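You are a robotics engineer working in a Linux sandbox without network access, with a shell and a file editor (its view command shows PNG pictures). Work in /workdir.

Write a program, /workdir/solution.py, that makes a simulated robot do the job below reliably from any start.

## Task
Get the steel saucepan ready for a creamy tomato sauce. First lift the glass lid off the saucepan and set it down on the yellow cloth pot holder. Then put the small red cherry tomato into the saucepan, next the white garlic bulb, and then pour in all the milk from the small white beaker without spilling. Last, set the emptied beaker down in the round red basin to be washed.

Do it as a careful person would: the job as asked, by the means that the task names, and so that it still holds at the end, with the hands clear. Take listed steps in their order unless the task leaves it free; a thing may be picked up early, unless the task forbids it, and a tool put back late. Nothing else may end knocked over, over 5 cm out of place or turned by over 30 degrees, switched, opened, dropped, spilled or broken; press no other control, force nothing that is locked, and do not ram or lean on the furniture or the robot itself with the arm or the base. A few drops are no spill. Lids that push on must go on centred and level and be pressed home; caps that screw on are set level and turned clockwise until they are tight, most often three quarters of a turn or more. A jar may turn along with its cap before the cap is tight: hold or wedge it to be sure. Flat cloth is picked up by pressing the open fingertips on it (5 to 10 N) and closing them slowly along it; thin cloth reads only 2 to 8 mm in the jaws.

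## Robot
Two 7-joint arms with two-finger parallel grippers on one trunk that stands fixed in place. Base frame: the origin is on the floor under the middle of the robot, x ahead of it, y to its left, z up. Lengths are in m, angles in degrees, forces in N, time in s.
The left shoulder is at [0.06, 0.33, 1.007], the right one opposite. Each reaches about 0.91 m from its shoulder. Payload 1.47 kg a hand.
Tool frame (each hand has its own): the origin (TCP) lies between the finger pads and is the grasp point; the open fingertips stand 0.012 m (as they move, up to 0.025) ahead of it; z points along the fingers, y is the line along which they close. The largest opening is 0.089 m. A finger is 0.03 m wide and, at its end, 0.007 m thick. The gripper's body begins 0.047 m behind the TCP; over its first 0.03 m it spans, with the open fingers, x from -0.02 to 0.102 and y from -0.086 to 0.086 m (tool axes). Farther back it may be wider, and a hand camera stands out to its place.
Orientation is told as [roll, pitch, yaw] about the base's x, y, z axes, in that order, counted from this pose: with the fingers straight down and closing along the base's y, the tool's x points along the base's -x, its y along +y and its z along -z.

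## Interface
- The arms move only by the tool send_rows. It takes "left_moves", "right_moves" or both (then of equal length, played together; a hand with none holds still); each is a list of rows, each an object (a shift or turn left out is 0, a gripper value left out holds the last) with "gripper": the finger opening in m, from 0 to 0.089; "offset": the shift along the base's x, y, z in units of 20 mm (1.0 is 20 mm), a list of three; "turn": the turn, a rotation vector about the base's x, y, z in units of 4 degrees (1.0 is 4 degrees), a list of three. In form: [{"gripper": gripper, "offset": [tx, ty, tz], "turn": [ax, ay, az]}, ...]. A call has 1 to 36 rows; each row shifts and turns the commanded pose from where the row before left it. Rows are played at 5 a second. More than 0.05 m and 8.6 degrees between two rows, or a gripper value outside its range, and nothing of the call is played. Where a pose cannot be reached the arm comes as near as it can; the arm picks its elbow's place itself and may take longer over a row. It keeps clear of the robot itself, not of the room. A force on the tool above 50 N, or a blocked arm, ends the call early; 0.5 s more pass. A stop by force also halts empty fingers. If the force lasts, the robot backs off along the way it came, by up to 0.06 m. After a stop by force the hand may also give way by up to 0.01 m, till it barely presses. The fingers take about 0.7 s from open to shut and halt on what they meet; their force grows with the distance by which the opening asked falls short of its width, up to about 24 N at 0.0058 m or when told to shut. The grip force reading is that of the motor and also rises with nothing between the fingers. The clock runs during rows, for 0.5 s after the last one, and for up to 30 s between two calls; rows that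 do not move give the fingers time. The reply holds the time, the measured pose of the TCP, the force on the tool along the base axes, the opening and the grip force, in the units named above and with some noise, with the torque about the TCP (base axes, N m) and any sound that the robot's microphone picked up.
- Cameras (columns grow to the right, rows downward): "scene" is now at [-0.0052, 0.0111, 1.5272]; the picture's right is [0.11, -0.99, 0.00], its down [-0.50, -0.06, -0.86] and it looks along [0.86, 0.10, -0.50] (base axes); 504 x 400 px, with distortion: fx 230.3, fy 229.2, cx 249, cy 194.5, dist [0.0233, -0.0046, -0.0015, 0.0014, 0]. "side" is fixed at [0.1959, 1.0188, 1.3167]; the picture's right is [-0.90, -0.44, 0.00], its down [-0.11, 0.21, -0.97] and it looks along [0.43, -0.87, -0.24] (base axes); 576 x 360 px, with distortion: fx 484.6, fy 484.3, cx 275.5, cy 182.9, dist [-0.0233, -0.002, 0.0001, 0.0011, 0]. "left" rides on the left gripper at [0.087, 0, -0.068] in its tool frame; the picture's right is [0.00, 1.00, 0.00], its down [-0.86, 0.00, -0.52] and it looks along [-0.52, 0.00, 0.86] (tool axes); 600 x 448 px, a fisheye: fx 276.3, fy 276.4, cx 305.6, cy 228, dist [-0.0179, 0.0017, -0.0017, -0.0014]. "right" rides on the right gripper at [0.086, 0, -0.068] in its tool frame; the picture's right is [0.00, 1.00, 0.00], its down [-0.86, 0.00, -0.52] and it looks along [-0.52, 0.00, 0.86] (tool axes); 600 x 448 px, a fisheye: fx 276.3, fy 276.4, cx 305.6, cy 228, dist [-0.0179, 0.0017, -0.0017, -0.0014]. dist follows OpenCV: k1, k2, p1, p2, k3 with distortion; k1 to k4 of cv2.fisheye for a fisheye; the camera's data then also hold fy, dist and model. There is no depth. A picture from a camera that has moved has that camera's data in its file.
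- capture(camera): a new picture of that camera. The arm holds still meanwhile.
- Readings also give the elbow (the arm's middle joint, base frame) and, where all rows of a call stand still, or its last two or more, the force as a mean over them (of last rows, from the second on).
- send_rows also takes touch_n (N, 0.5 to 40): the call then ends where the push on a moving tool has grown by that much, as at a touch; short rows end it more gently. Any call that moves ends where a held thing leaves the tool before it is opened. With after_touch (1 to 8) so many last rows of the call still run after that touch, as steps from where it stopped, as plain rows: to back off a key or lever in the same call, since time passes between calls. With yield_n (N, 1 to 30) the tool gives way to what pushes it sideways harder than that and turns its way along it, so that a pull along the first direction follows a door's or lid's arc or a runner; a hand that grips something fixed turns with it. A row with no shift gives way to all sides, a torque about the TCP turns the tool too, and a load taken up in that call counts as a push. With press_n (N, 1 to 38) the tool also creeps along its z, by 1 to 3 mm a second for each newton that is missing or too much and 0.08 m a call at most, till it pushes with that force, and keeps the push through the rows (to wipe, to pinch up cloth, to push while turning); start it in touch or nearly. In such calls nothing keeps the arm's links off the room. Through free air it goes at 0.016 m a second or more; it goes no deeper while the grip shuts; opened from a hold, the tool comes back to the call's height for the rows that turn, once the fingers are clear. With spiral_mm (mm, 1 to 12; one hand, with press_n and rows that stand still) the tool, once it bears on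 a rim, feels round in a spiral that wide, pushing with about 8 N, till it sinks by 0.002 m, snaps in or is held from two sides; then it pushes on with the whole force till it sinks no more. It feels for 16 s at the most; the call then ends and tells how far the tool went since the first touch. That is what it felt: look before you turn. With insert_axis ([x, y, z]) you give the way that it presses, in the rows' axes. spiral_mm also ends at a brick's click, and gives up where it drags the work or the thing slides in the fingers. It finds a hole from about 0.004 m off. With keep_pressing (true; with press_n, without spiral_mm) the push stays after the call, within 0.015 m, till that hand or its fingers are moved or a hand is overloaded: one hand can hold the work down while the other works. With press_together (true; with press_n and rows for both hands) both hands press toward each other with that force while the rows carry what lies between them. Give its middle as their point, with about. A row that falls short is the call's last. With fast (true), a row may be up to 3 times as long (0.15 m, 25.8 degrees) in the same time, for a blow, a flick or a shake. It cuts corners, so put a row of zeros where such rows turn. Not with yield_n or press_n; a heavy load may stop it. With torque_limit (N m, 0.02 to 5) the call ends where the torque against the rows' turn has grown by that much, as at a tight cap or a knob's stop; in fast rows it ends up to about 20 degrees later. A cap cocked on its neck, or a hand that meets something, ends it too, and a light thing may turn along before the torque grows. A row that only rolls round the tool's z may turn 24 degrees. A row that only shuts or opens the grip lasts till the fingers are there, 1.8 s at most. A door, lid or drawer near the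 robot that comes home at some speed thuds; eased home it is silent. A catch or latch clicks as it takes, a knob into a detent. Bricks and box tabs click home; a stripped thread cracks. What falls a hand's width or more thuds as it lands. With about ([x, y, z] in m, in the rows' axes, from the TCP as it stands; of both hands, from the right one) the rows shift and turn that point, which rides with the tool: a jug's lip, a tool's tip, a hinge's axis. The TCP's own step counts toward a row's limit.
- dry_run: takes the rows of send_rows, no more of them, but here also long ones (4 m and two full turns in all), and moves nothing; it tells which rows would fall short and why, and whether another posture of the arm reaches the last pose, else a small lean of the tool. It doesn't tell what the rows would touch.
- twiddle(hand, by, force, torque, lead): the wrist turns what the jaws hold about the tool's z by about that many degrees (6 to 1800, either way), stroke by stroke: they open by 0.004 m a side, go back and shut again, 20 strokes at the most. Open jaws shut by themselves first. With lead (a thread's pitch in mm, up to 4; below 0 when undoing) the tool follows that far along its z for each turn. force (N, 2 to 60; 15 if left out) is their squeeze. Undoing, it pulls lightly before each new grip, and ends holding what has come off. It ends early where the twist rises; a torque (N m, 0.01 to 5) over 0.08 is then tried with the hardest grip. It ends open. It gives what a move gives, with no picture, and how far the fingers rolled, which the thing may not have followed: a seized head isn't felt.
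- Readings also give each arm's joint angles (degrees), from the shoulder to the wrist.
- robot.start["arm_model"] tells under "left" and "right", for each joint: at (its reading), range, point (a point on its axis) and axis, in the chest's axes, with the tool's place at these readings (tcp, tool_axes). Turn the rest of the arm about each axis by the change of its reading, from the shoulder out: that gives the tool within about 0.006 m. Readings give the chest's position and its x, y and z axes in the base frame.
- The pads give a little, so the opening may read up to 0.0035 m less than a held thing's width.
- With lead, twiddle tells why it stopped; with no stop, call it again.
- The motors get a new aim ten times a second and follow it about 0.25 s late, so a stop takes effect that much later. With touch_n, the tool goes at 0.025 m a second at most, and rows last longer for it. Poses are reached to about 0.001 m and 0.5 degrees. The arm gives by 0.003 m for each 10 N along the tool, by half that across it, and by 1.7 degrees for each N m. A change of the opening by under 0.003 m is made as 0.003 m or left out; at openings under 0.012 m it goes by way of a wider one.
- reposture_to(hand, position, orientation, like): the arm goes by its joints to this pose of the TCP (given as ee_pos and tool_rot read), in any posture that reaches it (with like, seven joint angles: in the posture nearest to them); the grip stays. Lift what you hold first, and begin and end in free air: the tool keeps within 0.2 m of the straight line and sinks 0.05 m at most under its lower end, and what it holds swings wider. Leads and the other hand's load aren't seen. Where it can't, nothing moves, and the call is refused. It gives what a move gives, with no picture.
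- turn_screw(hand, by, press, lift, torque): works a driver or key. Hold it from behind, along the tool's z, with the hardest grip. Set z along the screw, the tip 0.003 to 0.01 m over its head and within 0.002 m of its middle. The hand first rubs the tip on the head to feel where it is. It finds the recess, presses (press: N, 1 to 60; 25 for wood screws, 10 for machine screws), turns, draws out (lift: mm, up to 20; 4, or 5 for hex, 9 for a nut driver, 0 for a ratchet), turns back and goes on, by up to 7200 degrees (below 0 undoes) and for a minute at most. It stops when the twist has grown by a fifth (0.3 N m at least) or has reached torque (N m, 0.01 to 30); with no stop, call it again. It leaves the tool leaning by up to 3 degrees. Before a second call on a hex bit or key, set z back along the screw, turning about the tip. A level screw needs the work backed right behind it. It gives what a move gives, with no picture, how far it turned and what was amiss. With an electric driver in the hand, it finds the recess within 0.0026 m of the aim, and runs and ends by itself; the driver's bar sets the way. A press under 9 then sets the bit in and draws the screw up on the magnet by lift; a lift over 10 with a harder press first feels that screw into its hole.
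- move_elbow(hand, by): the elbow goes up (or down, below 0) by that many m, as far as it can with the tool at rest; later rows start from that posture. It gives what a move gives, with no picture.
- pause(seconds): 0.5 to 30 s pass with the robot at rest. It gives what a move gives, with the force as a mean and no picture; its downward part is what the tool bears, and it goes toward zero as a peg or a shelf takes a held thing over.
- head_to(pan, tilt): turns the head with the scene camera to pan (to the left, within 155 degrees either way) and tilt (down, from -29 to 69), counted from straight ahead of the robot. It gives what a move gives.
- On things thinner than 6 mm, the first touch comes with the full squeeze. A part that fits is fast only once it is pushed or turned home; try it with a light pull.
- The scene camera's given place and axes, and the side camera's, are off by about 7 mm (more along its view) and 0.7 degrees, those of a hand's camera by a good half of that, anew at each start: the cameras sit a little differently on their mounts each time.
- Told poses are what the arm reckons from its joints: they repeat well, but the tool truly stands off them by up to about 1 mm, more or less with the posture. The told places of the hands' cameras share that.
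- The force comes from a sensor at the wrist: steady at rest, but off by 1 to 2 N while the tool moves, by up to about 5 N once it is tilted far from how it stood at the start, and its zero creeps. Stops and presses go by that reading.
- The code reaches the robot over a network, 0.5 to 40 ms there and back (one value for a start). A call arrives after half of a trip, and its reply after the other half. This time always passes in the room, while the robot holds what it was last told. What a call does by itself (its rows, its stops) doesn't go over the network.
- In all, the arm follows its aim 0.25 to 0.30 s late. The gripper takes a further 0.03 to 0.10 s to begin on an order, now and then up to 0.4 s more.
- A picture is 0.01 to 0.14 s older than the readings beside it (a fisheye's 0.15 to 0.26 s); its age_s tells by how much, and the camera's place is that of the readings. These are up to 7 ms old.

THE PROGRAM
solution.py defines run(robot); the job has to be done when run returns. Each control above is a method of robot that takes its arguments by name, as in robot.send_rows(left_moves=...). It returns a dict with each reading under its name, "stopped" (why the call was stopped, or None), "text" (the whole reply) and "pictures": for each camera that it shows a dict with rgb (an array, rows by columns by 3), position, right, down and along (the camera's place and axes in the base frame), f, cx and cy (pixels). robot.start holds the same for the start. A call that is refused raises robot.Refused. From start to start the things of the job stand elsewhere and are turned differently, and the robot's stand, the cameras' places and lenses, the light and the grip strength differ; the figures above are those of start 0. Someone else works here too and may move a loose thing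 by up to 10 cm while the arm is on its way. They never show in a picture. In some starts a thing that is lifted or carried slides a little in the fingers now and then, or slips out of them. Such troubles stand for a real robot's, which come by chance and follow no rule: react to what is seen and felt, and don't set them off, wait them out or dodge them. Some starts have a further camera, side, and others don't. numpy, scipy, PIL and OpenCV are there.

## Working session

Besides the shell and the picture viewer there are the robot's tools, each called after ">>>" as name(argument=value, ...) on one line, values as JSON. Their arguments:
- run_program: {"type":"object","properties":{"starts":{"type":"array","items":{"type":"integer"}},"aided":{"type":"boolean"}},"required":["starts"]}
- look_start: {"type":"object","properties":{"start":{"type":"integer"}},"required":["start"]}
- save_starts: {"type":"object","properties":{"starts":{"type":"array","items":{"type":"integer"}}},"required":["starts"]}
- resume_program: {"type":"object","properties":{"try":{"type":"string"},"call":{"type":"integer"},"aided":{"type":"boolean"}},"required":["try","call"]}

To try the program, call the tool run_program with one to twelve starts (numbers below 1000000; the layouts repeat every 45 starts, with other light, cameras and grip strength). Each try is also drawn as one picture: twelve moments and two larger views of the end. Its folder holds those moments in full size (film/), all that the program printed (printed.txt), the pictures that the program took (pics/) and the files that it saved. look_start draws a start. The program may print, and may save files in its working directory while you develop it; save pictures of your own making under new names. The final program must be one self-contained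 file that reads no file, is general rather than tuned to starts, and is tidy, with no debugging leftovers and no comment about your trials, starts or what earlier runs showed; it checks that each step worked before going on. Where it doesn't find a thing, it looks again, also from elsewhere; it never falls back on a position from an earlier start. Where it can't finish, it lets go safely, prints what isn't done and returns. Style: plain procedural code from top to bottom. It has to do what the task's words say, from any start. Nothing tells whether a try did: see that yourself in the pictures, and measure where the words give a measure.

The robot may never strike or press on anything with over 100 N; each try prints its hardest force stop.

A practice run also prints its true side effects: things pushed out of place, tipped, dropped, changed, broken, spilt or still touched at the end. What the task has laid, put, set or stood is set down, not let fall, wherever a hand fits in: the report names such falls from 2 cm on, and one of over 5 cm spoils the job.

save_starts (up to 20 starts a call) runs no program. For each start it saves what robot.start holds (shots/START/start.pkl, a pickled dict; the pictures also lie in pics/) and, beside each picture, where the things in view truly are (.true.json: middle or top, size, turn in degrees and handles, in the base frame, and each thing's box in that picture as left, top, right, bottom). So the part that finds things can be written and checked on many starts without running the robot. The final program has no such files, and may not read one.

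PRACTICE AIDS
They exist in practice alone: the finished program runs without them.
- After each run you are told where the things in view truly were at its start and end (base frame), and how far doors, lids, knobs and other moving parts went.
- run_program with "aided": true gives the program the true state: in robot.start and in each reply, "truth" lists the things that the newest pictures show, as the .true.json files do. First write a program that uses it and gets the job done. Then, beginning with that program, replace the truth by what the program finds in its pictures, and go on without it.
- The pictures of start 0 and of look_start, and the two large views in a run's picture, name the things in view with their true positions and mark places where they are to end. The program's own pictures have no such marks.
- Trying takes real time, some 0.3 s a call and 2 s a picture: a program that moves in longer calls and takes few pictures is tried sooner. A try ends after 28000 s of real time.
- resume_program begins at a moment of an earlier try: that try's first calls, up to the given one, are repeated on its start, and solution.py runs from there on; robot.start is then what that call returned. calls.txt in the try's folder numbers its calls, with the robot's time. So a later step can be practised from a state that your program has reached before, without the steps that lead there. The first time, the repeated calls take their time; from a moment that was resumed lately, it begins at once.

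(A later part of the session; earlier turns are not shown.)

```bash
cd /workdir && ls -la . dev runs && cat dev/p1_head.py dev/p2_arm.py
```

```text
.:
total 72
drwxr-xr-x  8 agent agent  4096 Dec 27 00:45 .
drwxr-xr-x 22 root  root   4096 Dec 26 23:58 ..
drwxr-xr-x  2 agent agent  4096 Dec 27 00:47 __pycache__
drwxr-xr-x  2 agent agent  4096 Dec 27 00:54 dev
drwxr-xr-x  2 agent agent  4096 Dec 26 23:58 pics
drwxr-xr-x  7 agent agent  4096 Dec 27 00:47 runs
drwxr-xr-x 47 agent agent  4096 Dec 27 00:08 shots
-rw-r--r--  1 agent agent 33039 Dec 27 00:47 solution.py
drwxr-xr-x  3 agent agent  4096 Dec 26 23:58 start0

dev:
total 88
drwxr-xr-x 2 agent agent  4096 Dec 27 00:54 .
drwxr-xr-x 8 agent agent  4096 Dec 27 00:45 ..
-rw-r--r-- 1 agent agent   918 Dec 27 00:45 aid_see.py
-rwxr-xr-x 1 agent agent   314 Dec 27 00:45 build.sh
-rw-r--r-- 1 agent agent  1424 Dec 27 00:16 cam.py
-rw-r--r-- 1 agent agent  2151 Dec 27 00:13 kin.py
-rw-r--r-- 1 agent agent  1473 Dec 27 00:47 log_tail.py
-rw-r--r-- 1 agent agent   667 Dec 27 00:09 mont.py
-rw-r--r-- 1 agent agent  2224 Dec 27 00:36 p1_head.py
-rw-r--r-- 1 agent agent 13951 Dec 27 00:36 p2_arm.py
-rw-r--r-- 1 agent agent  8852 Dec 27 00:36 p4_plan.py
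-rw-r--r-- 1 agent agent  5621 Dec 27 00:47 p5_job.py
-rw-r--r-- 1 agent agent  2019 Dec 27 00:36 planbench.py
-rw-r--r-- 1 agent agent  2907 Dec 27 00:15 probe_lib.py
-rw-r--r-- 1 agent agent   707 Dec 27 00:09 tab.py
-rw-r--r-- 1 agent agent   581 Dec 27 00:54 tl.py

runs:
total 28
drwxr-xr-x 7 agent agent 4096 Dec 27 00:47 .
drwxr-xr-x 8 agent agent 4096 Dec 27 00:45 ..
drwxr-xr-x 4 agent agent 4096 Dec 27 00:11 004_start0
drwxr-xr-x 4 agent agent 4096 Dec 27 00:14 005_start0
drwxr-xr-x 4 agent agent 4096 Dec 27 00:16 006_start0
drwxr-xr-x 4 agent agent 4096 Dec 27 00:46 007_start0
drwxr-xr-x 4 agent agent 4096 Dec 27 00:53 008_start0
"""Get the saucepan ready: lid onto the pot holder, tomato and garlic into the pan,
milk poured in, beaker into the basin.

All that is known of the robot and the counter lives in one dict, `cell`. A place is
the middle of a thing's foot in the base frame; a pose is (TCP, tool axes as columns);
a route is a list of poses. Lengths are in m, angles in degrees unless said otherwise.
"""
import itertools

import cv2
import numpy as np
from scipy.spatial.transform import Rotation

UP = np.array([0.0, 0.0, 1.0])
FINGERS_DOWN = np.diag([-1.0, 1.0, -1.0])
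OTHER = {"left": "right", "right": "left"}
OPEN = 0.089

# The kitchen: counter height and depth, and the wall shelf above it.
COUNTER = 0.90
COUNTER_DEPTH = 0.60
SHELF_UNDERSIDE = 1.41
SHELF_SETBACK = 0.17

# Round things as (radius, height) lines, and half the thickness of those lines.
BODY = {
    "pan": ([(0.080, 0.010), (0.082, 0.094), (0.087, 0.095)], 0.002),
    "basin": ([(0.075, 0.005), (0.128, 0.070)], 0.002),
    "beaker": ([(0.028, 0.002), (0.033, 0.070), (0.036, 0.083), (0.0, 0.083)], 0.002),
    "lid": ([(0.076, 0.005), (0.085, 0.010), (0.0, 0.024), (0.0, 0.054), (0.014, 0.054)], 0.005),
    "garlic": ([(0.006, 0.022), (0.0, 0.029)], 0.022),
    "tomato": ([(0.001, 0.013), (0.0, 0.014)], 0.014),
}

# Height above the counter at which a thing comes to rest in or on another.
FLOOR = {"counter": 0.0, "pan": 0.003, "basin": 0.005, "cloth": 0.008}
LID_ON_PAN = 0.086
PAN_RIM = 0.097
BEAKER_RIM = (0.036, 0.085)
LAST_BIT = 0.012  # the end of each set-down, made by touch

# How each thing is held: the height gripped, its width there, the opening on the way in,
# how far the fingertips may reach below that height, and the tool pitches in order of liking.
GRIP = {
    "lid": dict(height=0.052, width=0.038, opening=0.075, drop=0.019, pitches=(45, 40, 55, 35, 30, 25, 20)),
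    "tomato": dict(height=0.013, width=0.030, opening=0.055, drop=0.011, pitches=(90, 83, 76)),
    "garlic": dict(height=0.022, width=0.054, opening=0.082, drop=0.013, pitches=(83, 90, 76, 69)),
    "beaker": dict(height=0.052, width=0.067, opening=OPEN, drop=0.0185, pitches=(28, 24, 32, 20)),
}


class Stuck(Exception):
    """A step of the job cannot be completed."""


# ---------------------------------------------------------------- the arms' geometry

def turn_matrix(vector):
    return cv2.Rodrigues(vector)[0]


def turn_between(a, b):
    """The rotation vector (radians) that takes axes a to axes b."""
    return cv2.Rodrigues(b @ a.T)[0].ravel()


def heading(azimuth):
    return np.array([np.cos(np.radians(azimuth)), np.sin(np.radians(azimuth)), 0.0])


def bearing(vector):
    return np.degrees(np.arctan2(vector[1], vector[0]))


def apart(a, b):
    """Distance of two places as seen from above."""
    return float(np.hypot(a[0] - b[0], a[1] - b[1]))


def aim(azimuth, pitch, roll=0.0):
    """Tool axes with the fingers pitched down by `pitch`; without roll the camera is on top."""
    first, second, third = np.radians([azimuth, 90 + pitch, 180 + roll])
    return turn_matrix(first * UP) @ turn_matrix(np.array([0.0, second, 0.0])) @ turn_matrix(third * UP)


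def read_arm(start, hand):
    told = start["arm_model"][hand]
    chest, axes = np.array(start["chest position"]), np.array(start["chest axes"])
    joint_axes = np.array(told["axis"]) @ axes
    return dict(at=np.radians(told["at"]), range=np.radians(told["range"]),
                points=chest + np.array(told["point"]) @ axes,
                axes=joint_axes / np.linalg.norm(joint_axes, axis=1, keepdims=True),
                tcp=chest + np.array(told["tcp"]) @ axes,
                tool=Rotation.from_matrix((np.array(told["tool_axes"]) @ axes).T).as_matrix())


def forward(arm, joints):
    """The tool's pose, and a point on and the direction of each joint's axis."""
    turn, shift, points, axes = np.eye(3), np.zeros(3), [], []
    for point, axis, angle in zip(arm["points"], arm["axes"], joints - arm["at"]):
        points.append(turn @ point + shift)
        axes.append(turn @ axis)
        turn = turn @ turn_matrix(axis * angle)
        shift = points[-1] - turn @ point
    return (turn @ arm["tcp"] + shift, turn @ arm["tool"]), np.array(points), np.array(axes)


def inverse(arm, joints, pose):
    """Joint angles (radians) for a pose by the least motion from `joints`, or None."""
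    for _ in range(25):
        (tcp, tool), points, axes = forward(arm, joints)
        error = np.concatenate([pose[0] - tcp, turn_between(tool, pose[1])])
        if np.abs(error).max() < 5e-4:
            return joints
        jacobian = np.vstack([np.cross(axes, tcp - points).T, axes.T])
        step = jacobian.T @ np.linalg.solve(jacobian @ jacobian.T + 1e-4 * np.eye(6), error)
        joints = joints + step * min(1.0, 0.4 / np.abs(step).max())
    return None


def within_stretch(arm, pose):
    """Whether the wrist, which circles the tool's axis, can be near enough to the shoulder."""
    shoulder = (arm["points"][0] - pose[0]) @ pose[1]
    return np.hypot(np.hypot(shoulder[0], shoulder[1]) - 0.076, shoulder[2] + 0.247) < 0.645


def posture(arm, pose):
    """The elbow-up posture for a pose, or None."""
    wrist = pose[0] - 0.25 * pose[1][:, 2] - arm["points"][0]
    swing = np.radians(bearing(wrist + 0.1 * (pose[0] - arm["points"][0]))) * arm["axes"][0][2]
    return inverse(arm, np.array([swing, 0.0, 0.0, 1.9, 0.0, 0.7, 0.0]), pose)


def blend(a, b, share):
    """The pose that share of the way from pose a to pose b."""
    return a[0] + share * (b[0] - a[0]), turn_matrix(share * turn_between(a[1], b[1])) @ a[1]


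def steps_between(a, b, metres, degrees):
    turn = np.degrees(np.linalg.norm(turn_between(a[1], b[1])))
    return int(np.ceil(max(np.linalg.norm(b[0] - a[0]) / metres, turn / degrees, 1)))


def shifted(pose, shift):
    return pose[0] + shift, pose[1]


def fingertips(opening):
    """How far ahead of the TCP the fingertips stand."""
    return np.interp(opening, [0.0, 0.03, 0.056, 0.075, OPEN], [0.025, 0.024, 0.021, 0.0165, 0.012])


def chain(corners, spacing):
    corners = np.array(corners, float)
    return np.vstack([np.linspace(a, b, int(np.linalg.norm(b - a) / spacing) + 2)
                      for a, b in zip(corners, corners[1:])])


def tool_balls(opening):
    """The gripper as balls (x, y, z, radius) in the tool frame."""
    tip, pad = fingertips(opening), opening / 2
    knuckle = [np.interp(opening, [0.03, 0.056, OPEN], v) for v in ([0.065, 0.075, 0.086], [-0.048, -0.055, -0.07])]
    finger = chain([(0.012, pad + 0.004, tip - 0.003, 0.003), (0.012, pad + 0.010, tip - 0.015, 0.003),
                    (0.012, pad + 0.014, tip - 0.045, 0.003), (0.005, knuckle[0] - 0.003, knuckle[1], 0.003),
                    (0.005, 0.05, knuckle[1] - 0.04, 0.003)], 0.009)
    palm = chain([(0.017, 0.0, -0.055, 0.008), (0.017, 0.043, -0.055, 0.008), (0.022, 0.03, -0.15, 0.014)], 0.014)
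    quarter = np.vstack([finger, palm])
    middle = chain([(0.095, 0, -0.08, 0.019), (0.02, 0, -0.13, 0.016), (0, 0, -0.17, 0.042), (0, 0, -0.26, 0.045)], 0.02)
    return np.vstack([quarter * (x, y, 1, 1) for x in (1, -1) for y in (1, -1)] + [middle])


def thing_balls(name, grip_point, grip_axes):
    """A held thing as balls in the tool frame; `grip_axes` are the tool's when it stood upright."""
    line, thickness = BODY[name]
    rings = [heading(angle) * radius + UP * (height - GRIP[name]["height"])
             for radius, height in chain(line, 0.015) for angle in np.linspace(0, 360, int(radius * 350) + 2)[1:]]
    return np.c_[np.array(rings) @ grip_axes + grip_point, np.full(len(rings), thickness)]


def placed(balls, pose):
    return np.column_stack([balls[:, :3] @ pose[1].T + pose[0], balls[:, 3]])


def link_balls(points, axes):
    """The forearm and wrist as balls in the base frame."""
    forearm = points[3] + np.outer([0, 0.2, 0.4, 0.6, 0.8], points[5] - points[3])
    centres = np.vstack([forearm, points[5] + np.outer([-0.03, 0.03], axes[5]), points[6]])
    return np.column_stack([centres, np.full(len(centres), 0.048)])


def inset(cell, points):
    """How far in from the counter's front edge these points lie."""
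    return np.asarray(points)[..., :3] @ cell["inward"] - cell["edge"]


def gap_to_things(cell, balls, skip=()):
    """The least distance between these balls and the things on the counter, up to 0.08."""
    least = 0.08
    for name, place in cell["places"].items():
        if name in skip or name not in BODY:
            continue
        line, thickness = np.array(BODY[name][0]), BODY[name][1]
        flat = np.hypot(balls[:, 0] - place[0], balls[:, 1] - place[1]) + 1j * (balls[:, 2] - place[2])
        near = np.maximum(flat.real - line[:, 0].max(), flat.imag - line[:, 1].max()) < least + thickness + balls[:, 3]
        if near.any():
            corners = line[:, :1] + 1j * line[:, 1:]
            offsets, sides = flat[near] - corners[:-1], np.diff(corners, axis=0)
            gaps = np.abs(offsets - np.clip((offsets / sides).real, 0, 1) * sides) - balls[near, 3]
            least = min(least, gaps.min() - thickness)
    return least


def gap_to_room(cell, balls):
    """The least distance between these balls and the counter or the shelf."""
    depth, height = inset(cell, balls), balls[:, 2]
    to_counter = np.hypot(np.maximum(-depth, 0), np.maximum(height - COUNTER, 0))
    to_shelf = np.hypot(np.maximum(SHELF_SETBACK - depth, 0), np.maximum(SHELF_UNDERSIDE - height, 0))
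    return (np.minimum(to_counter, to_shelf) - balls[:, 3]).min()


def crowding(gap):
    """The cost of a gap between the hand, or its load, and a thing."""
    return np.inf if gap < 0.002 else max(0, 0.022 - gap) / 0.005


def strain(cell, hand, joints, balls, skip=()):
    """The cost of a posture: zero with room to spare, infinite at a limit or a collision."""
    arm = cell["arms"][hand]
    if joints is None:
        return np.inf
    pose, points, axes = forward(arm, joints)
    links = link_balls(points, axes)
    to_limit = np.degrees(np.minimum(joints - arm["range"][:, 0], arm["range"][:, 1] - joints).min())
    bend = np.degrees(joints[3])
    link_gap = min(gap_to_room(cell, links), gap_to_things(cell, links, skip))
    if to_limit < 5 or bend < 40 or link_gap < 0.008:
        return np.inf
    return (max(0, 20 - to_limit) / 10 + max(0, 65 - bend) / 12 + max(0, 0.03 - link_gap) / 0.01
            + crowding(gap_to_things(cell, placed(balls, pose), skip)))


def rehearse(cell, hand, joints, route, balls, skip=(), limit=np.inf):
    """The worst strain along a route, from `joints` if given; infinite once it reaches `limit`."""
    arm = cell["arms"][hand]
    if crowding(gap_to_things(cell, placed(balls, route[-1]), skip)) >= limit:
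        return np.inf
    if not all(within_stretch(arm, pose) for pose in route):
        return np.inf
    joints = posture(arm, route[0]) if joints is None else joints
    worst = strain(cell, hand, joints, balls, skip)
    if worst >= limit:
        return np.inf
    for a, b in zip([forward(arm, joints)[0]] + route, route):
        count = steps_between(a, b, 0.02, 10)
        for step in range(1, count + 1):
            joints = inverse(arm, joints, blend(a, b, step / count))
            worst = max(worst, strain(cell, hand, joints, balls, skip))
            if worst >= limit:
                return np.inf
    return worst


# ---------------------------------------------------------------- moving the arms

def tool_pose(cell, hand):
    turn = Rotation.from_euler("xyz", cell["now"][hand + "_tool_rot"], degrees=True)
    return np.array(cell["now"][hand + "_ee_pos"]), turn.as_matrix() @ FINGERS_DOWN


def joint_angles(cell, hand):
    return np.radians(cell["now"][hand + "_joint angles"])


def width(cell, hand):
    return cell["now"][hand + "_width"]


def rows_through(poses):
    return [{"offset": ((b[0] - a[0]) / 0.02).tolist(), "turn": (np.degrees(turn_between(a[1], b[1])) / 4).tolist()}
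            for a, b in zip(poses, poses[1:])]


def play(cell, hand, rows, **options):
    """Send rows; tell whether all of them were played."""
    for first in range(0, len(rows), 36):
        cell["now"] = cell["robot"].send_rows(**{hand + "_moves": rows[first:first + 36]}, **options)
        if cell["now"]["stopped"]:
            return False
    return True


def move(cell, hand, goal, pace=1.0, **options):
    """Go straight to a pose, easing in and out; tell whether the tool got there."""
    start = tool_pose(cell, hand)
    count = steps_between(start, goal, 0.022 * pace, 4.5 * pace) + 1
    count = max(min(count, 36), steps_between(start, goal, 0.03, 5.3))
    shares = (1 - np.cos(np.linspace(0, np.pi, count + 1))) / 2
    played = play(cell, hand, rows_through([blend(start, goal, share) for share in shares]), **options)
    return played and steps_between(tool_pose(cell, hand), goal, 0.008, 4) == 1


def creep(cell, hand, shift, force):
    """Move slowly until the tool bears on something; tell whether it did."""
    count = int(np.ceil(np.linalg.norm(shift) / 0.0015))
    return not play(cell, hand, [{"offset": (shift / count / 0.02).tolist()}] * count, touch_n=force)


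def set_opening(cell, hand, opening):
    """Bring the fingers to an opening in small steps."""
    count = int(abs(opening - width(cell, hand)) / 0.012) + 1
    values = np.linspace(width(cell, hand), opening, count + 1)[1:]
    play(cell, hand, [{"gripper": float(np.clip(value, 0, OPEN))} for value in values] + [{}] * 2)


def weigh(cell, hand):
    """The load on the hand in N, with the sensor's offset still in it."""
    cell["now"] = cell["robot"].pause(seconds=1.0)
    return -cell["now"][hand + "_force"][2]


def swing_is_free(cell, hand, start, end):
    balls = tool_balls(OPEN)
    for share in np.linspace(0, 1, 25)[2:]:
        pose, points, axes = forward(cell["arms"][hand], start + share * (end - start))
        everything = np.vstack([placed(balls, pose), link_balls(points, axes)])
        if min(gap_to_room(cell, everything), gap_to_things(cell, everything)) < 0.008:
            return False
    return True


def swing_by_joints(cell, hand, end, pose=None):
    """Go to a posture in short legs, so that the arm keeps to the way that was checked."""
    start = joint_angles(cell, hand)
    legs = int(np.abs(end - start)[:6].max() / np.radians(50)) + 1
    for leg in range(1, legs + 1):
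        joints = start + (end - start) * leg / legs
        tcp, tool = pose if pose and leg == legs else forward(cell["arms"][hand], joints)[0]
        angles = Rotation.from_matrix(tool @ FINGERS_DOWN).as_euler("xyz", degrees=True)
        cell["now"] = cell["robot"].reposture_to(hand=hand, position=tcp.tolist(), orientation=angles.tolist(),
                                                 like=np.degrees(joints).tolist())
        if cell["now"]["stopped"]:
            raise Stuck(f"the {hand} arm was stopped: {cell['now']['stopped']}")


def swing(cell, hand, pose):
    """Take the empty hand to a pose in the elbow-up posture, lifting it on the way if need be."""
    arm = cell["arms"][hand]
    start, end = joint_angles(cell, hand), posture(arm, pose)
    for lift in (0.0, 0.1, 0.2, 0.35, 0.5):
        raised = np.array([0, lift, 0, 0, 0, 0, 0])
        way = [start, start - raised, end - raised, end] if lift else [start, end]
        if all(swing_is_free(cell, hand, a, b) for a, b in zip(way, way[1:])):
            for joints in way[1:-1]:
                swing_by_joints(cell, hand, joints)
            swing_by_joints(cell, hand, end, pose)
            return
    raise Stuck(f"the {hand} arm has no free way")


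def park(cell, hand):
    """Fold the arm out to its own side, clear of the counter and of the head's view."""
    if hand in cell["parked"]:
        return
    azimuth = bearing(cell["inward"]) + (65 if hand == "left" else -65)
    shoulder = cell["arms"][hand]["points"][0]
    swing(cell, hand, (shoulder + 0.34 * heading(azimuth) + 0.17 * UP, aim(azimuth, 70)))
    cell["parked"].add(hand)


def bring(cell, hand, pose):
    """Park the other arm and bring this one out."""
    park(cell, OTHER[hand])
    cell["parked"].discard(hand)
    swing(cell, hand, pose)
```

```bash
cd /workdir && cat dev/p4_plan.py dev/p5_job.py dev/aid_see.py dev/log_tail.py dev/build.sh dev/cam.py dev/mont.py dev/tl.py
```

```text
# ---------------------------------------------------------------- choosing hands, grips and routes

def cheapest(options, judge):
    """Of (cost, option) pairs, the cheapest once judge(option, limit) is added; (inf, None) if none will do."""
    best = np.inf, None
    for cost, option in sorted(options, key=lambda pair: pair[0]):
        if cost >= best[0] - 0.2:
            break
        cost += judge(option, best[0] - cost)
        if cost < best[0]:
            best = cost, option
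    return best


def outward(cell, hand, place):
    return bearing(place - cell["arms"][hand]["points"][0])


def grip_point(name, pitch):
    """Where in the tool frame a thing is held, with the fingers as deep as its shape allows."""
    grip, angle = GRIP[name], np.radians(pitch)
    past = (grip["drop"] - 0.014 * np.cos(angle)) / np.sin(angle)
    return UP * (fingertips(grip["width"]) - min(past, 0.017))


def holding_pose(name, place, point, axes):
    return place + UP * GRIP[name]["height"] - axes @ point, axes


def tool_turns(cell, hand, name, place, pitch):
    """(cost, tool axes) for the ways to hold a thing at a place."""
    azimuth = outward(cell, hand, place)
    if name in ("lid", "beaker"):
        return [(abs(turn) / 30, aim(azimuth + turn, pitch)) for turn in range(-100, 101, 10)]
    return [(abs(roll) / 90, aim(azimuth, pitch, roll)) for roll in range(-120, 121, 15)
            if abs(np.sin(np.radians(roll))) * (90 - pitch) < 11]


def hover_over(cell, hand, pose):
    """The pose from which a hand looks at a grip and comes down to it."""
    pull = pose[1][:, 2] * (1, 1, 0) * 0.05 + heading(outward(cell, hand, pose[0])) * 0.035
    return pose[0] * (1, 1, 0) - pull + UP * max(pose[0][2] + 0.07, COUNTER + 0.16), pose[1]


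def way_in(cell, hand, pose):
    return [hover_over(cell, hand, pose), shifted(pose, -0.05 * pose[1][:, 2]), pose]


def plan_pick(cell, hand, name, place, pitch):
    """(cost, route) for the open hand, from hovering down to the grip."""
    point, balls = grip_point(name, pitch), tool_balls(GRIP[name]["opening"])
    options = [(cost, way_in(cell, hand, holding_pose(name, place, point, axes)))
               for cost, axes in tool_turns(cell, hand, name, place, pitch)]
    return cheapest(options, lambda route, limit: rehearse(cell, hand, None, route, balls, [name], limit))


def load_of(name, pitch, axes):
    """What is to be known of a thing held by a tool with these axes."""
    point = grip_point(name, pitch)
    balls = np.vstack([tool_balls(GRIP[name]["width"] + 0.008), thing_balls(name, point, axes)])
    return dict(name=name, pitch=pitch, point=point, upright=axes[2], balls=balls)


def spots_in(cell, hand, name, goal, place):
    """(cost, place) for the spots on or in a goal where a thing may be set down."""
    radii = {"cloth": (0.012,), "basin": (0.015, 0.03), "pan": (0.015, 0.03, 0.045), "counter": ()}[goal]
    liked = 0.04 if (name, goal) == ("tomato", "pan") else 0.0
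    azimuth = outward(cell, hand, place)
    shifts = [0 * UP] + [radius * heading(azimuth + turn) for radius in radii for turn in range(0, 360, 45)]
    return [(abs(np.linalg.norm(shift) - liked) / 0.015, (place + shift) * (1, 1, 0) + UP * (COUNTER + FLOOR[goal]))
            for shift in shifts]


def plan_place(cell, hand, load, goal, place, joints=None):
    """(cost, route) that carries a load over its goal and lowers it nearly there; from `joints` if given."""
    name, arm, options = load["name"], cell["arms"][hand], []
    pitches = [load["pitch"]] if name in ("lid", "beaker") else [90, 83, 76, 69, 62]
    now = None if joints is None else forward(arm, joints)[0]
    for (spot_cost, spot), pitch in itertools.product(spots_in(cell, hand, name, goal, place), pitches):
        for turn_cost, axes in tool_turns(cell, hand, name, spot, pitch):
            pose = holding_pose(name, spot, load["point"], axes)
            for rise in (0.04, 0.12) if goal == "counter" else (0.12,):
                route = [shifted(pose, UP * (COUNTER + rise - spot[2])), shifted(pose, UP * LAST_BIT)]
                if now and route[0][0][2] > now[0][2] + 0.005:
                    route.insert(0, shifted(now, UP * (route[0][0][2] - now[0][2])))
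                options.append((spot_cost + turn_cost + abs(pitch - load["pitch"]) / 20 + rise * 10, route))

    def judge(route, limit):
        landed = placed(load["balls"], shifted(route[-1], -UP * LAST_BIT))
        snug = max(0, 0.012 - gap_to_things(cell, landed, [name])) / 0.004
        return snug + rehearse(cell, hand, joints, route, load["balls"], [name], limit - snug)

    return cheapest(options, judge)


def pouring_pose(cell, load, azimuth, roll, short):
    """The lowest pose at this roll in which the beaker's lip is over the middle of the pan."""
    axes = aim(azimuth, load["pitch"], roll)
    mouth = axes @ load["upright"]
    downhill = mouth * mouth[2] - UP
    rim_middle = axes @ load["point"] + mouth * (BEAKER_RIM[1] - GRIP["beaker"]["height"])
    lip = rim_middle + BEAKER_RIM[0] * downhill / np.linalg.norm(downhill)
    flow = mouth * (1, 1, 0) / np.hypot(mouth[0], mouth[1])
    target = cell["places"]["pan"] - 0.012 * flow - short * heading(azimuth) + UP * (PAN_RIM + 0.012)
    pose = target - lip, axes
    while (gap := gap_to_things(cell, placed(load["balls"], pose), ["beaker"])) < 0.02:
        pose = shifted(pose, (0.022 - gap) * UP)
    return pose


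def plan_pour(cell, hand, load, joints=None):
    """(cost, route) that takes the upright beaker over the pan and rolls it till it is mouth down."""
    slope = np.radians(load["pitch"])
    full_roll = np.degrees(np.arccos((np.cos(np.radians(112)) - np.sin(slope) ** 2) / np.cos(slope) ** 2))
    azimuth = outward(cell, hand, cell["places"]["pan"])
    options = [(abs(turn) / 30 + short / 0.015, (azimuth + turn, side, short))
               for turn in range(-90, 91, 15) for side in (1, -1) for short in (0.0, 0.015, 0.03)]

    def route_for(option):
        way, side, short = option
        poses = [pouring_pose(cell, load, way, side * roll, short) for roll in np.linspace(12, full_roll, 16)]
        level = poses[0][0] * (1, 1, 0) + UP * (COUNTER + 0.12 + GRIP["beaker"]["height"]), aim(way, load["pitch"])
        return [level] + poses

    def judge(option, limit):
        return rehearse(cell, hand, joints, route_for(option), load["balls"], ["beaker"], limit)

    cost, option = cheapest(options, judge)
    return cost, option and route_for(option)


def plan_hand(cell, name, start, hands, goal=None, place=None, pour=False):
    """(cost, (hand, pitch)) for picking a thing up at `start` and, in that grip, pouring it and setting it down."""
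    def judge(option, limit):
        hand, pitch = option
        cost, route = plan_pick(cell, hand, name, start, pitch)
        if cost < limit:
            load = load_of(name, pitch, route[-1][1])
            cost += plan_place(cell, hand, load, goal, place)[0] if goal else 0
            cost += plan_pour(cell, hand, load)[0] if pour and cost < limit else 0
        return cost

    return cheapest([(0.4 * rank, (hand, pitch)) for hand in hands for rank, pitch in enumerate(GRIP[name]["pitches"])],
                    judge)


def free_spots(cell, name):
    """(cost, place) for bare spots of the counter near the other things, cheapest first."""
    along, spots = np.cross(UP, cell["inward"]), []
    sides = [place @ along for place in cell["places"].values()]
    body = thing_balls(name, UP * GRIP[name]["height"], np.eye(3))
    for depth, side in itertools.product(np.arange(0.045, 0.3, 0.02), np.arange(min(sides), max(sides), 0.02)):
        spot = (cell["edge"] + depth) * cell["inward"] + side * along + UP * COUNTER
        room = gap_to_things(cell, placed(body, (spot, np.eye(3))), [name])
        covered = any(apart(spot, cell["places"][other]) < 0.135 for other in ("cloth", "basin", "pan"))
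        if room > 0.02 and not covered and inset(cell, body[:, :3] + spot).min() > 0.012:
            spots.append((max(0, 0.07 - room) / 0.012 + max(0, 0.1 - depth) / 0.025, spot))
    return sorted(spots, key=lambda pair: pair[0])


def nearer_hand(cell, place):
    return min(OTHER, key=lambda hand: apart(place, cell["arms"][hand]["points"][0]))


def plan_relay(cell, name, taker):
    """(cost, spot) where the other hand may leave a thing for the taker."""
    shoulders = [arm["points"][0] for arm in cell["arms"].values()]
    options = [(cost + sum(max(0, apart(spot, shoulder) - 0.64) for shoulder in shoulders) / 0.03, spot)
               for cost, spot in free_spots(cell, name)]

    def judge(spot, limit):
        cost = plan_hand(cell, name, spot, [taker])[0]
        return cost + plan_hand(cell, name, spot, [OTHER[taker]])[0] if cost < limit else cost

    return cheapest(sorted(options, key=lambda pair: pair[0])[:30], judge)


# ---------------------------------------------------------------- handling things

def holds(cell, hand, name):
    return abs(width(cell, hand) - GRIP[name]["width"]) < 0.011


def pick_up(cell, name, hand, pitch):
    """Grip a thing; return the load, or None with the hand open and back above the counter."""
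    place = cell["places"][name]
    route = plan_pick(cell, hand, name, place, pitch)[1]
    bring(cell, hand, route[0])
    set_opening(cell, hand, GRIP[name]["opening"])
    for pose in route[1:]:
        seen = look(cell, hand)
        shift = cell["places"][name] - place
        if name not in seen or np.linalg.norm(shift) > 0.02:
            break
        if not move(cell, hand, shifted(pose, shift), pace=0.6, **({"touch_n": 8} if pose is route[-1] else {})):
            break
    else:
        load = load_of(name, pitch, route[-1][1])
        load["tare"] = weigh(cell, hand)
        set_opening(cell, hand, GRIP[name]["width"] + 0.007)
        play(cell, hand, [{"gripper": 0.0}] + [{}] * 3)
        if holds(cell, hand, name):
            cell["load"] = hand, load
            move(cell, hand, shifted(tool_pose(cell, hand), 0.035 * UP), pace=0.4)
            load["weight"] = weigh(cell, hand) - load["tare"]
            return load
        set_opening(cell, hand, GRIP[name]["opening"])
    back_off(cell, hand)
    return None


def back_off(cell, hand, distance=0.05):
    """Draw the open hand back along its fingers, then up to where it overlooks the things."""
    pose = tool_pose(cell, hand)
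    if pose[0][2] < COUNTER + 0.155:
        if distance:
            pose = shifted(pose, -distance * pose[1][:, 2])
            move(cell, hand, pose, pace=0.6)
        move(cell, hand, (hover_over(cell, hand, pose)[0] * (0, 0, 1) + pose[0] * (1, 1, 0), pose[1]))


def carry(cell, hand, load, route):
    """Follow a route with a load; tell whether the hand still has it."""
    for pose in route:
        arrived = move(cell, hand, pose, pace=0.6)
        if not holds(cell, hand, load["name"]):
            return False
        if not arrived:
            raise Stuck(f"the {hand} hand did not get through with the {load['name']}")
    return True


def set_down(cell, hand, load, goal, spot=None):
    """Carry the load to its goal, lower it till it stands and let go; tell whether that worked."""
    name = load["name"]
    for _ in range(4):
        place = cell["places"][goal] if spot is None else spot
        route = plan_place(cell, hand, load, goal, place, joint_angles(cell, hand))[1]
        if route is None:
            raise Stuck(f"the {name} cannot be brought to the {goal}")
        if not carry(cell, hand, load, route[:-1]):
            return False
        look(cell, hand)
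        shift = (cell["places"][goal] if spot is None else spot) - place
        if np.linalg.norm(shift) < 0.015:
            break
    near = shifted(route[-1], shift)
    if move(cell, hand, near, pace=0.5, touch_n=5):
        creep(cell, hand, -UP * (LAST_BIT + 0.004), 3)
    tcp, axes = tool_pose(cell, hand)
    cell["places"][name] = (tcp + axes @ load["point"]) * (1, 1, 0) + UP * (COUNTER + FLOOR[goal])
    set_opening(cell, hand, min(OPEN, width(cell, hand) + (0.009 if goal == "pan" else 0.025)))
    cell["load"] = None
    back_off(cell, hand, 0.0 if goal == "pan" else 0.05)
    look(cell, hand)
    return True


def pour(cell, hand, load):
    route = plan_pour(cell, hand, load, None)[1]
    now = tool_pose(cell, hand)
    carry(cell, hand, load, [shifted(now, UP * (route[0][0][2] - now[0][2])), route[0]])
    look(cell, hand)
    before = weigh(cell, hand)
    poses = [blend(a, b, share) for a, b in zip(route, route[1:]) for share in np.arange(5) / 5] + [route[-1]]
    for first in range(0, len(poses) - 1, 10):
        play(cell, hand, rows_through([tool_pose(cell, hand)] + poses[first + 1:first + 11]))
        look(cell, "side"); look(cell, hand)
    play(cell, hand, [{}] * 15)
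    look(cell, "side"); look(cell, hand)
    play(cell, hand, rows_through([tool_pose(cell, hand)] + poses[::-2]))
    after = weigh(cell, hand)
    look(cell, hand)
    print("weights", load["tare"], before, after)


def move_lid(cell):
    places = cell["places"]
    hand, pitch = plan_hand(cell, "lid", places["lid"], OTHER, "cloth", places["cloth"])[1]
    load = pick_up(cell, "lid", hand, pitch)
    set_down(cell, hand, load, "cloth")


def put_in_pan(cell, name):
    places = cell["places"]
    taker = nearer_hand(cell, places["pan"])
    choice = plan_hand(cell, name, places[name], [taker])[1]
    if choice is None:
        spot = plan_relay(cell, name, taker)[1]
        hand, pitch = plan_hand(cell, name, places[name], [OTHER[taker]])[1]
        set_down(cell, hand, pick_up(cell, name, hand, pitch), "counter", spot)
        choice = plan_hand(cell, name, places[name], [taker])[1]
    set_down(cell, taker, pick_up(cell, name, *choice), "pan")


def pour_milk(cell):
    places = cell["places"]
    hand, pitch = plan_hand(cell, "beaker", places["beaker"], OTHER, "basin", places["basin"], pour=True)[1]
    load = pick_up(cell, "beaker", hand, pitch)
    pour(cell, hand, load)
    set_down(cell, hand, load, "basin")


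def run(robot):
    cell = dict(robot=robot, now=robot.start, arms={hand: read_arm(robot.start, hand) for hand in OTHER},
                places={}, parked=set(), load=None)
    find_counter(cell)
    for hand in OTHER:
        park(cell, hand)
    look(cell, "scene")
    move_lid(cell)
    put_in_pan(cell, "tomato")
    put_in_pan(cell, "garlic")
    pour_milk(cell)
    for hand in OTHER:
        park(cell, hand)
    look(cell, "scene")

NAMES={'saucepan lid':'lid','yellow pot holder':'cloth','cherry tomato':'tomato','garlic bulb':'garlic','milk jug':'beaker','enamel basin':'basin','saucepan':'pan'}
def take_truth(cell,truth):
    seen=set()
    for t in truth:
        n=NAMES.get(t['name'])
        if not n: continue
        p=np.array(t['centre'][:2]+[t['foot_top_z'][0] if 'foot_top_z' in t else 0.9])
        if n=='pan': p=p-0.083*heading(t['yaw'])
        if cell['load'] and cell['load'][1]['name']==n: continue
        cell['places'][n]=p; seen.add(n)
    return seen
def find_counter(cell):
    T={t['name']:t for t in cell['robot'].start['truth']}
    take_truth(cell,T.values())
    cell['inward']=heading(T['saucepan']['yaw']-90); cell['edge']=cell['places']['pan']@cell['inward']-0.165
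def look(cell,camera):
    try: r=cell['robot'].capture(camera=camera)
    except Exception as e: return set()
    return take_truth(cell,r['truth'])


def _log(*a):
    with open('log.txt','a') as f: print(*a,file=f)
class _Spy:
    def __init__(s,r): s.r=r; s.start=r.start; s.Refused=r.Refused; s.n=0; s.T={}
    def __getattr__(s,name):
        f=getattr(s.r,name)
        def g(**k):
            s.n+=1
            r=f(**k)
            h=k.get('hand') or ('left' if 'left_moves' in k else 'right' if 'right_moves' in k else getattr(s,'h','left')); s.h=h
            if name=='capture':
                _log(s.n,'capture',k['camera'])
                if 'truth' in r:
                    import json; s.T[s.n]=dict(camera=k['camera'],truth=r['truth'],pos=r['pictures'][k['camera']]['position'].tolist(),now={a:b for a,b in s.last.items() if a.split('_')[0] in('left','right') and '_' in a}); json.dump(s.T,open('truths.json','w'))
            elif name=='dry_run': _log(s.n,'dry',r['text'][:200])
            else:
                s.last=r
                extra=[l for l in r['text'].split('\n') if not any(l.startswith(a) for a in ('clock','left','right','chest','head'))]
                rows=k.get(h+'_moves',[])
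                _log(s.n,name[:6],h[0],len(rows),{a:b for a,b in k.items() if a in('touch_n',)},'t',r['clock'],r[h+'_ee_pos'],r[h+'_tool_rot'],'w',r[h+'_width'],r[h+'_grip_force'],'F',r[h+'_force'],r[h+'_moment'],'q',[round(a) for a in r[h+'_joint angles']],r['stopped'] or '',extra or '')
            return r
        return g
_run=run
def run(robot):
    s=_Spy(robot); s.last=robot.start
    _run(s)
#!/bin/bash
# build.sh [aid] [log]
cd /workdir; see=dev/p3_see.py; tail=""
for a in "$@"; do [ $a = aid ] && see=dev/aid_see.py; [ $a = log ] && tail=dev/log_tail.py; done
cat dev/p1_head.py dev/p2_arm.py $see dev/p4_plan.py dev/p5_job.py $tail > solution.py
python3 -m py_compile solution.py && wc -l solution.py
import numpy as np, json, cv2
def load(f):
    f=f.replace('.png','')
    c=json.load(open(f+'.json'))
    c={k:(np.array(v) if isinstance(v,list) else v) for k,v in c.items()}
    c['rgb']=cv2.imread(f+'.png')[...,::-1].copy()
    return c
def project(c,P):
    d=np.asarray(P,float)-c['position']
    x,y,z=d@c['right'],d@c['down'],d@c['along']
    k=c['dist']
    if c['model']=='fisheye':
        r=np.hypot(x,y)+1e-12; t=np.arctan2(r,z); t2=t*t
        s=t*(1+t2*(k[0]+t2*(k[1]+t2*(k[2]+t2*k[3]))))/r
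        u,v=x*s,y*s
    else:
        x,y=x/z,y/z; r2=x*x+y*y; s=1+r2*(k[0]+r2*(k[1]+r2*k[4]))
        u=x*s+2*k[2]*x*y+k[3]*(r2+2*x*x); v=y*s+k[2]*(r2+2*y*y)+2*k[3]*x*y
    return np.stack([c['f']*u+c['cx'],c['fy']*v+c['cy']],-1)
def plane(c,o,a,b,ra,rb,res=0.0005,grid=0.01):
    A=np.arange(ra[0],ra[1],res);B=np.arange(rb[0],rb[1],res)
    P=np.array(o)+A[None,:,None]*np.array(a)+B[:,None,None]*np.array(b)
    uv=project(c,P).astype(np.float32)
    im=cv2.remap(c['rgb'][...,::-1],uv[...,0],uv[...,1],cv2.INTER_CUBIC).copy()
    if grid:
        for g in np.arange(np.ceil(ra[0]/grid)*grid,ra[1],grid):
            for h in np.arange(np.ceil(rb[0]/grid)*grid,rb[1],grid):
                i,j=int(round((g-ra[0])/res)),int(round((h-rb[0])/res))
                cv2.circle(im,(i,j),1 if (abs(g)>1e-6 and abs(h)>1e-6) else 2,(0,255,0) if (round(g/grid)%5==0 and round(h/grid)%5==0) else (0,0,255),-1)
    return im
import sys,cv2,numpy as np
def mont(files,out,cols,scale=1.0):
    ims=[cv2.imread(f) for f in files]
    ims=[cv2.resize(i,None,fx=scale,fy=scale,interpolation=cv2.INTER_AREA if scale<1 else cv2.INTER_CUBIC) for i in ims]
    h=max(i.shape[0] for i in ims);w=max(i.shape[1] for i in ims)
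    rows=(len(ims)+cols-1)//cols
    M=np.zeros((rows*h,cols*w,3),np.uint8)
    for k,(i,f) in enumerate(zip(ims,files)):
        r,c=divmod(k,cols);M[r*h:r*h+i.shape[0],c*w:c*w+i.shape[1]]=i
        cv2.putText(M,f[-32:],(c*w+3,r*h+14),0,0.45,(0,255,255),1)
    cv2.imwrite(out,M)
if __name__=='__main__':
    mont(sys.argv[4:],sys.argv[1],int(sys.argv[2]),float(sys.argv[3]))
import json,sys
T=json.load(open(sys.argv[1]+'/truths.json')); last={}
for k,v in T.items():
    o=[]
    for t in v['truth']:
        if t['name'].split()[0] in('cooker','microwave','bread','right'): continue
        s=(t['centre'],t.get('tilt'),{a:b for a,b in t.items() if a not in('name','centre','size','yaw','tilt','foot_top_z','handles','corners','own_corners','top_z','lies_open','box')} or '')
        if last.get(t['name'])!=s and t['name'] in last: o.append('%s %s %s %s'%(t['name'].split()[-1],*s))
        last[t['name']]=s
    if o: print(k,v['camera'],'; '.join(o))
```

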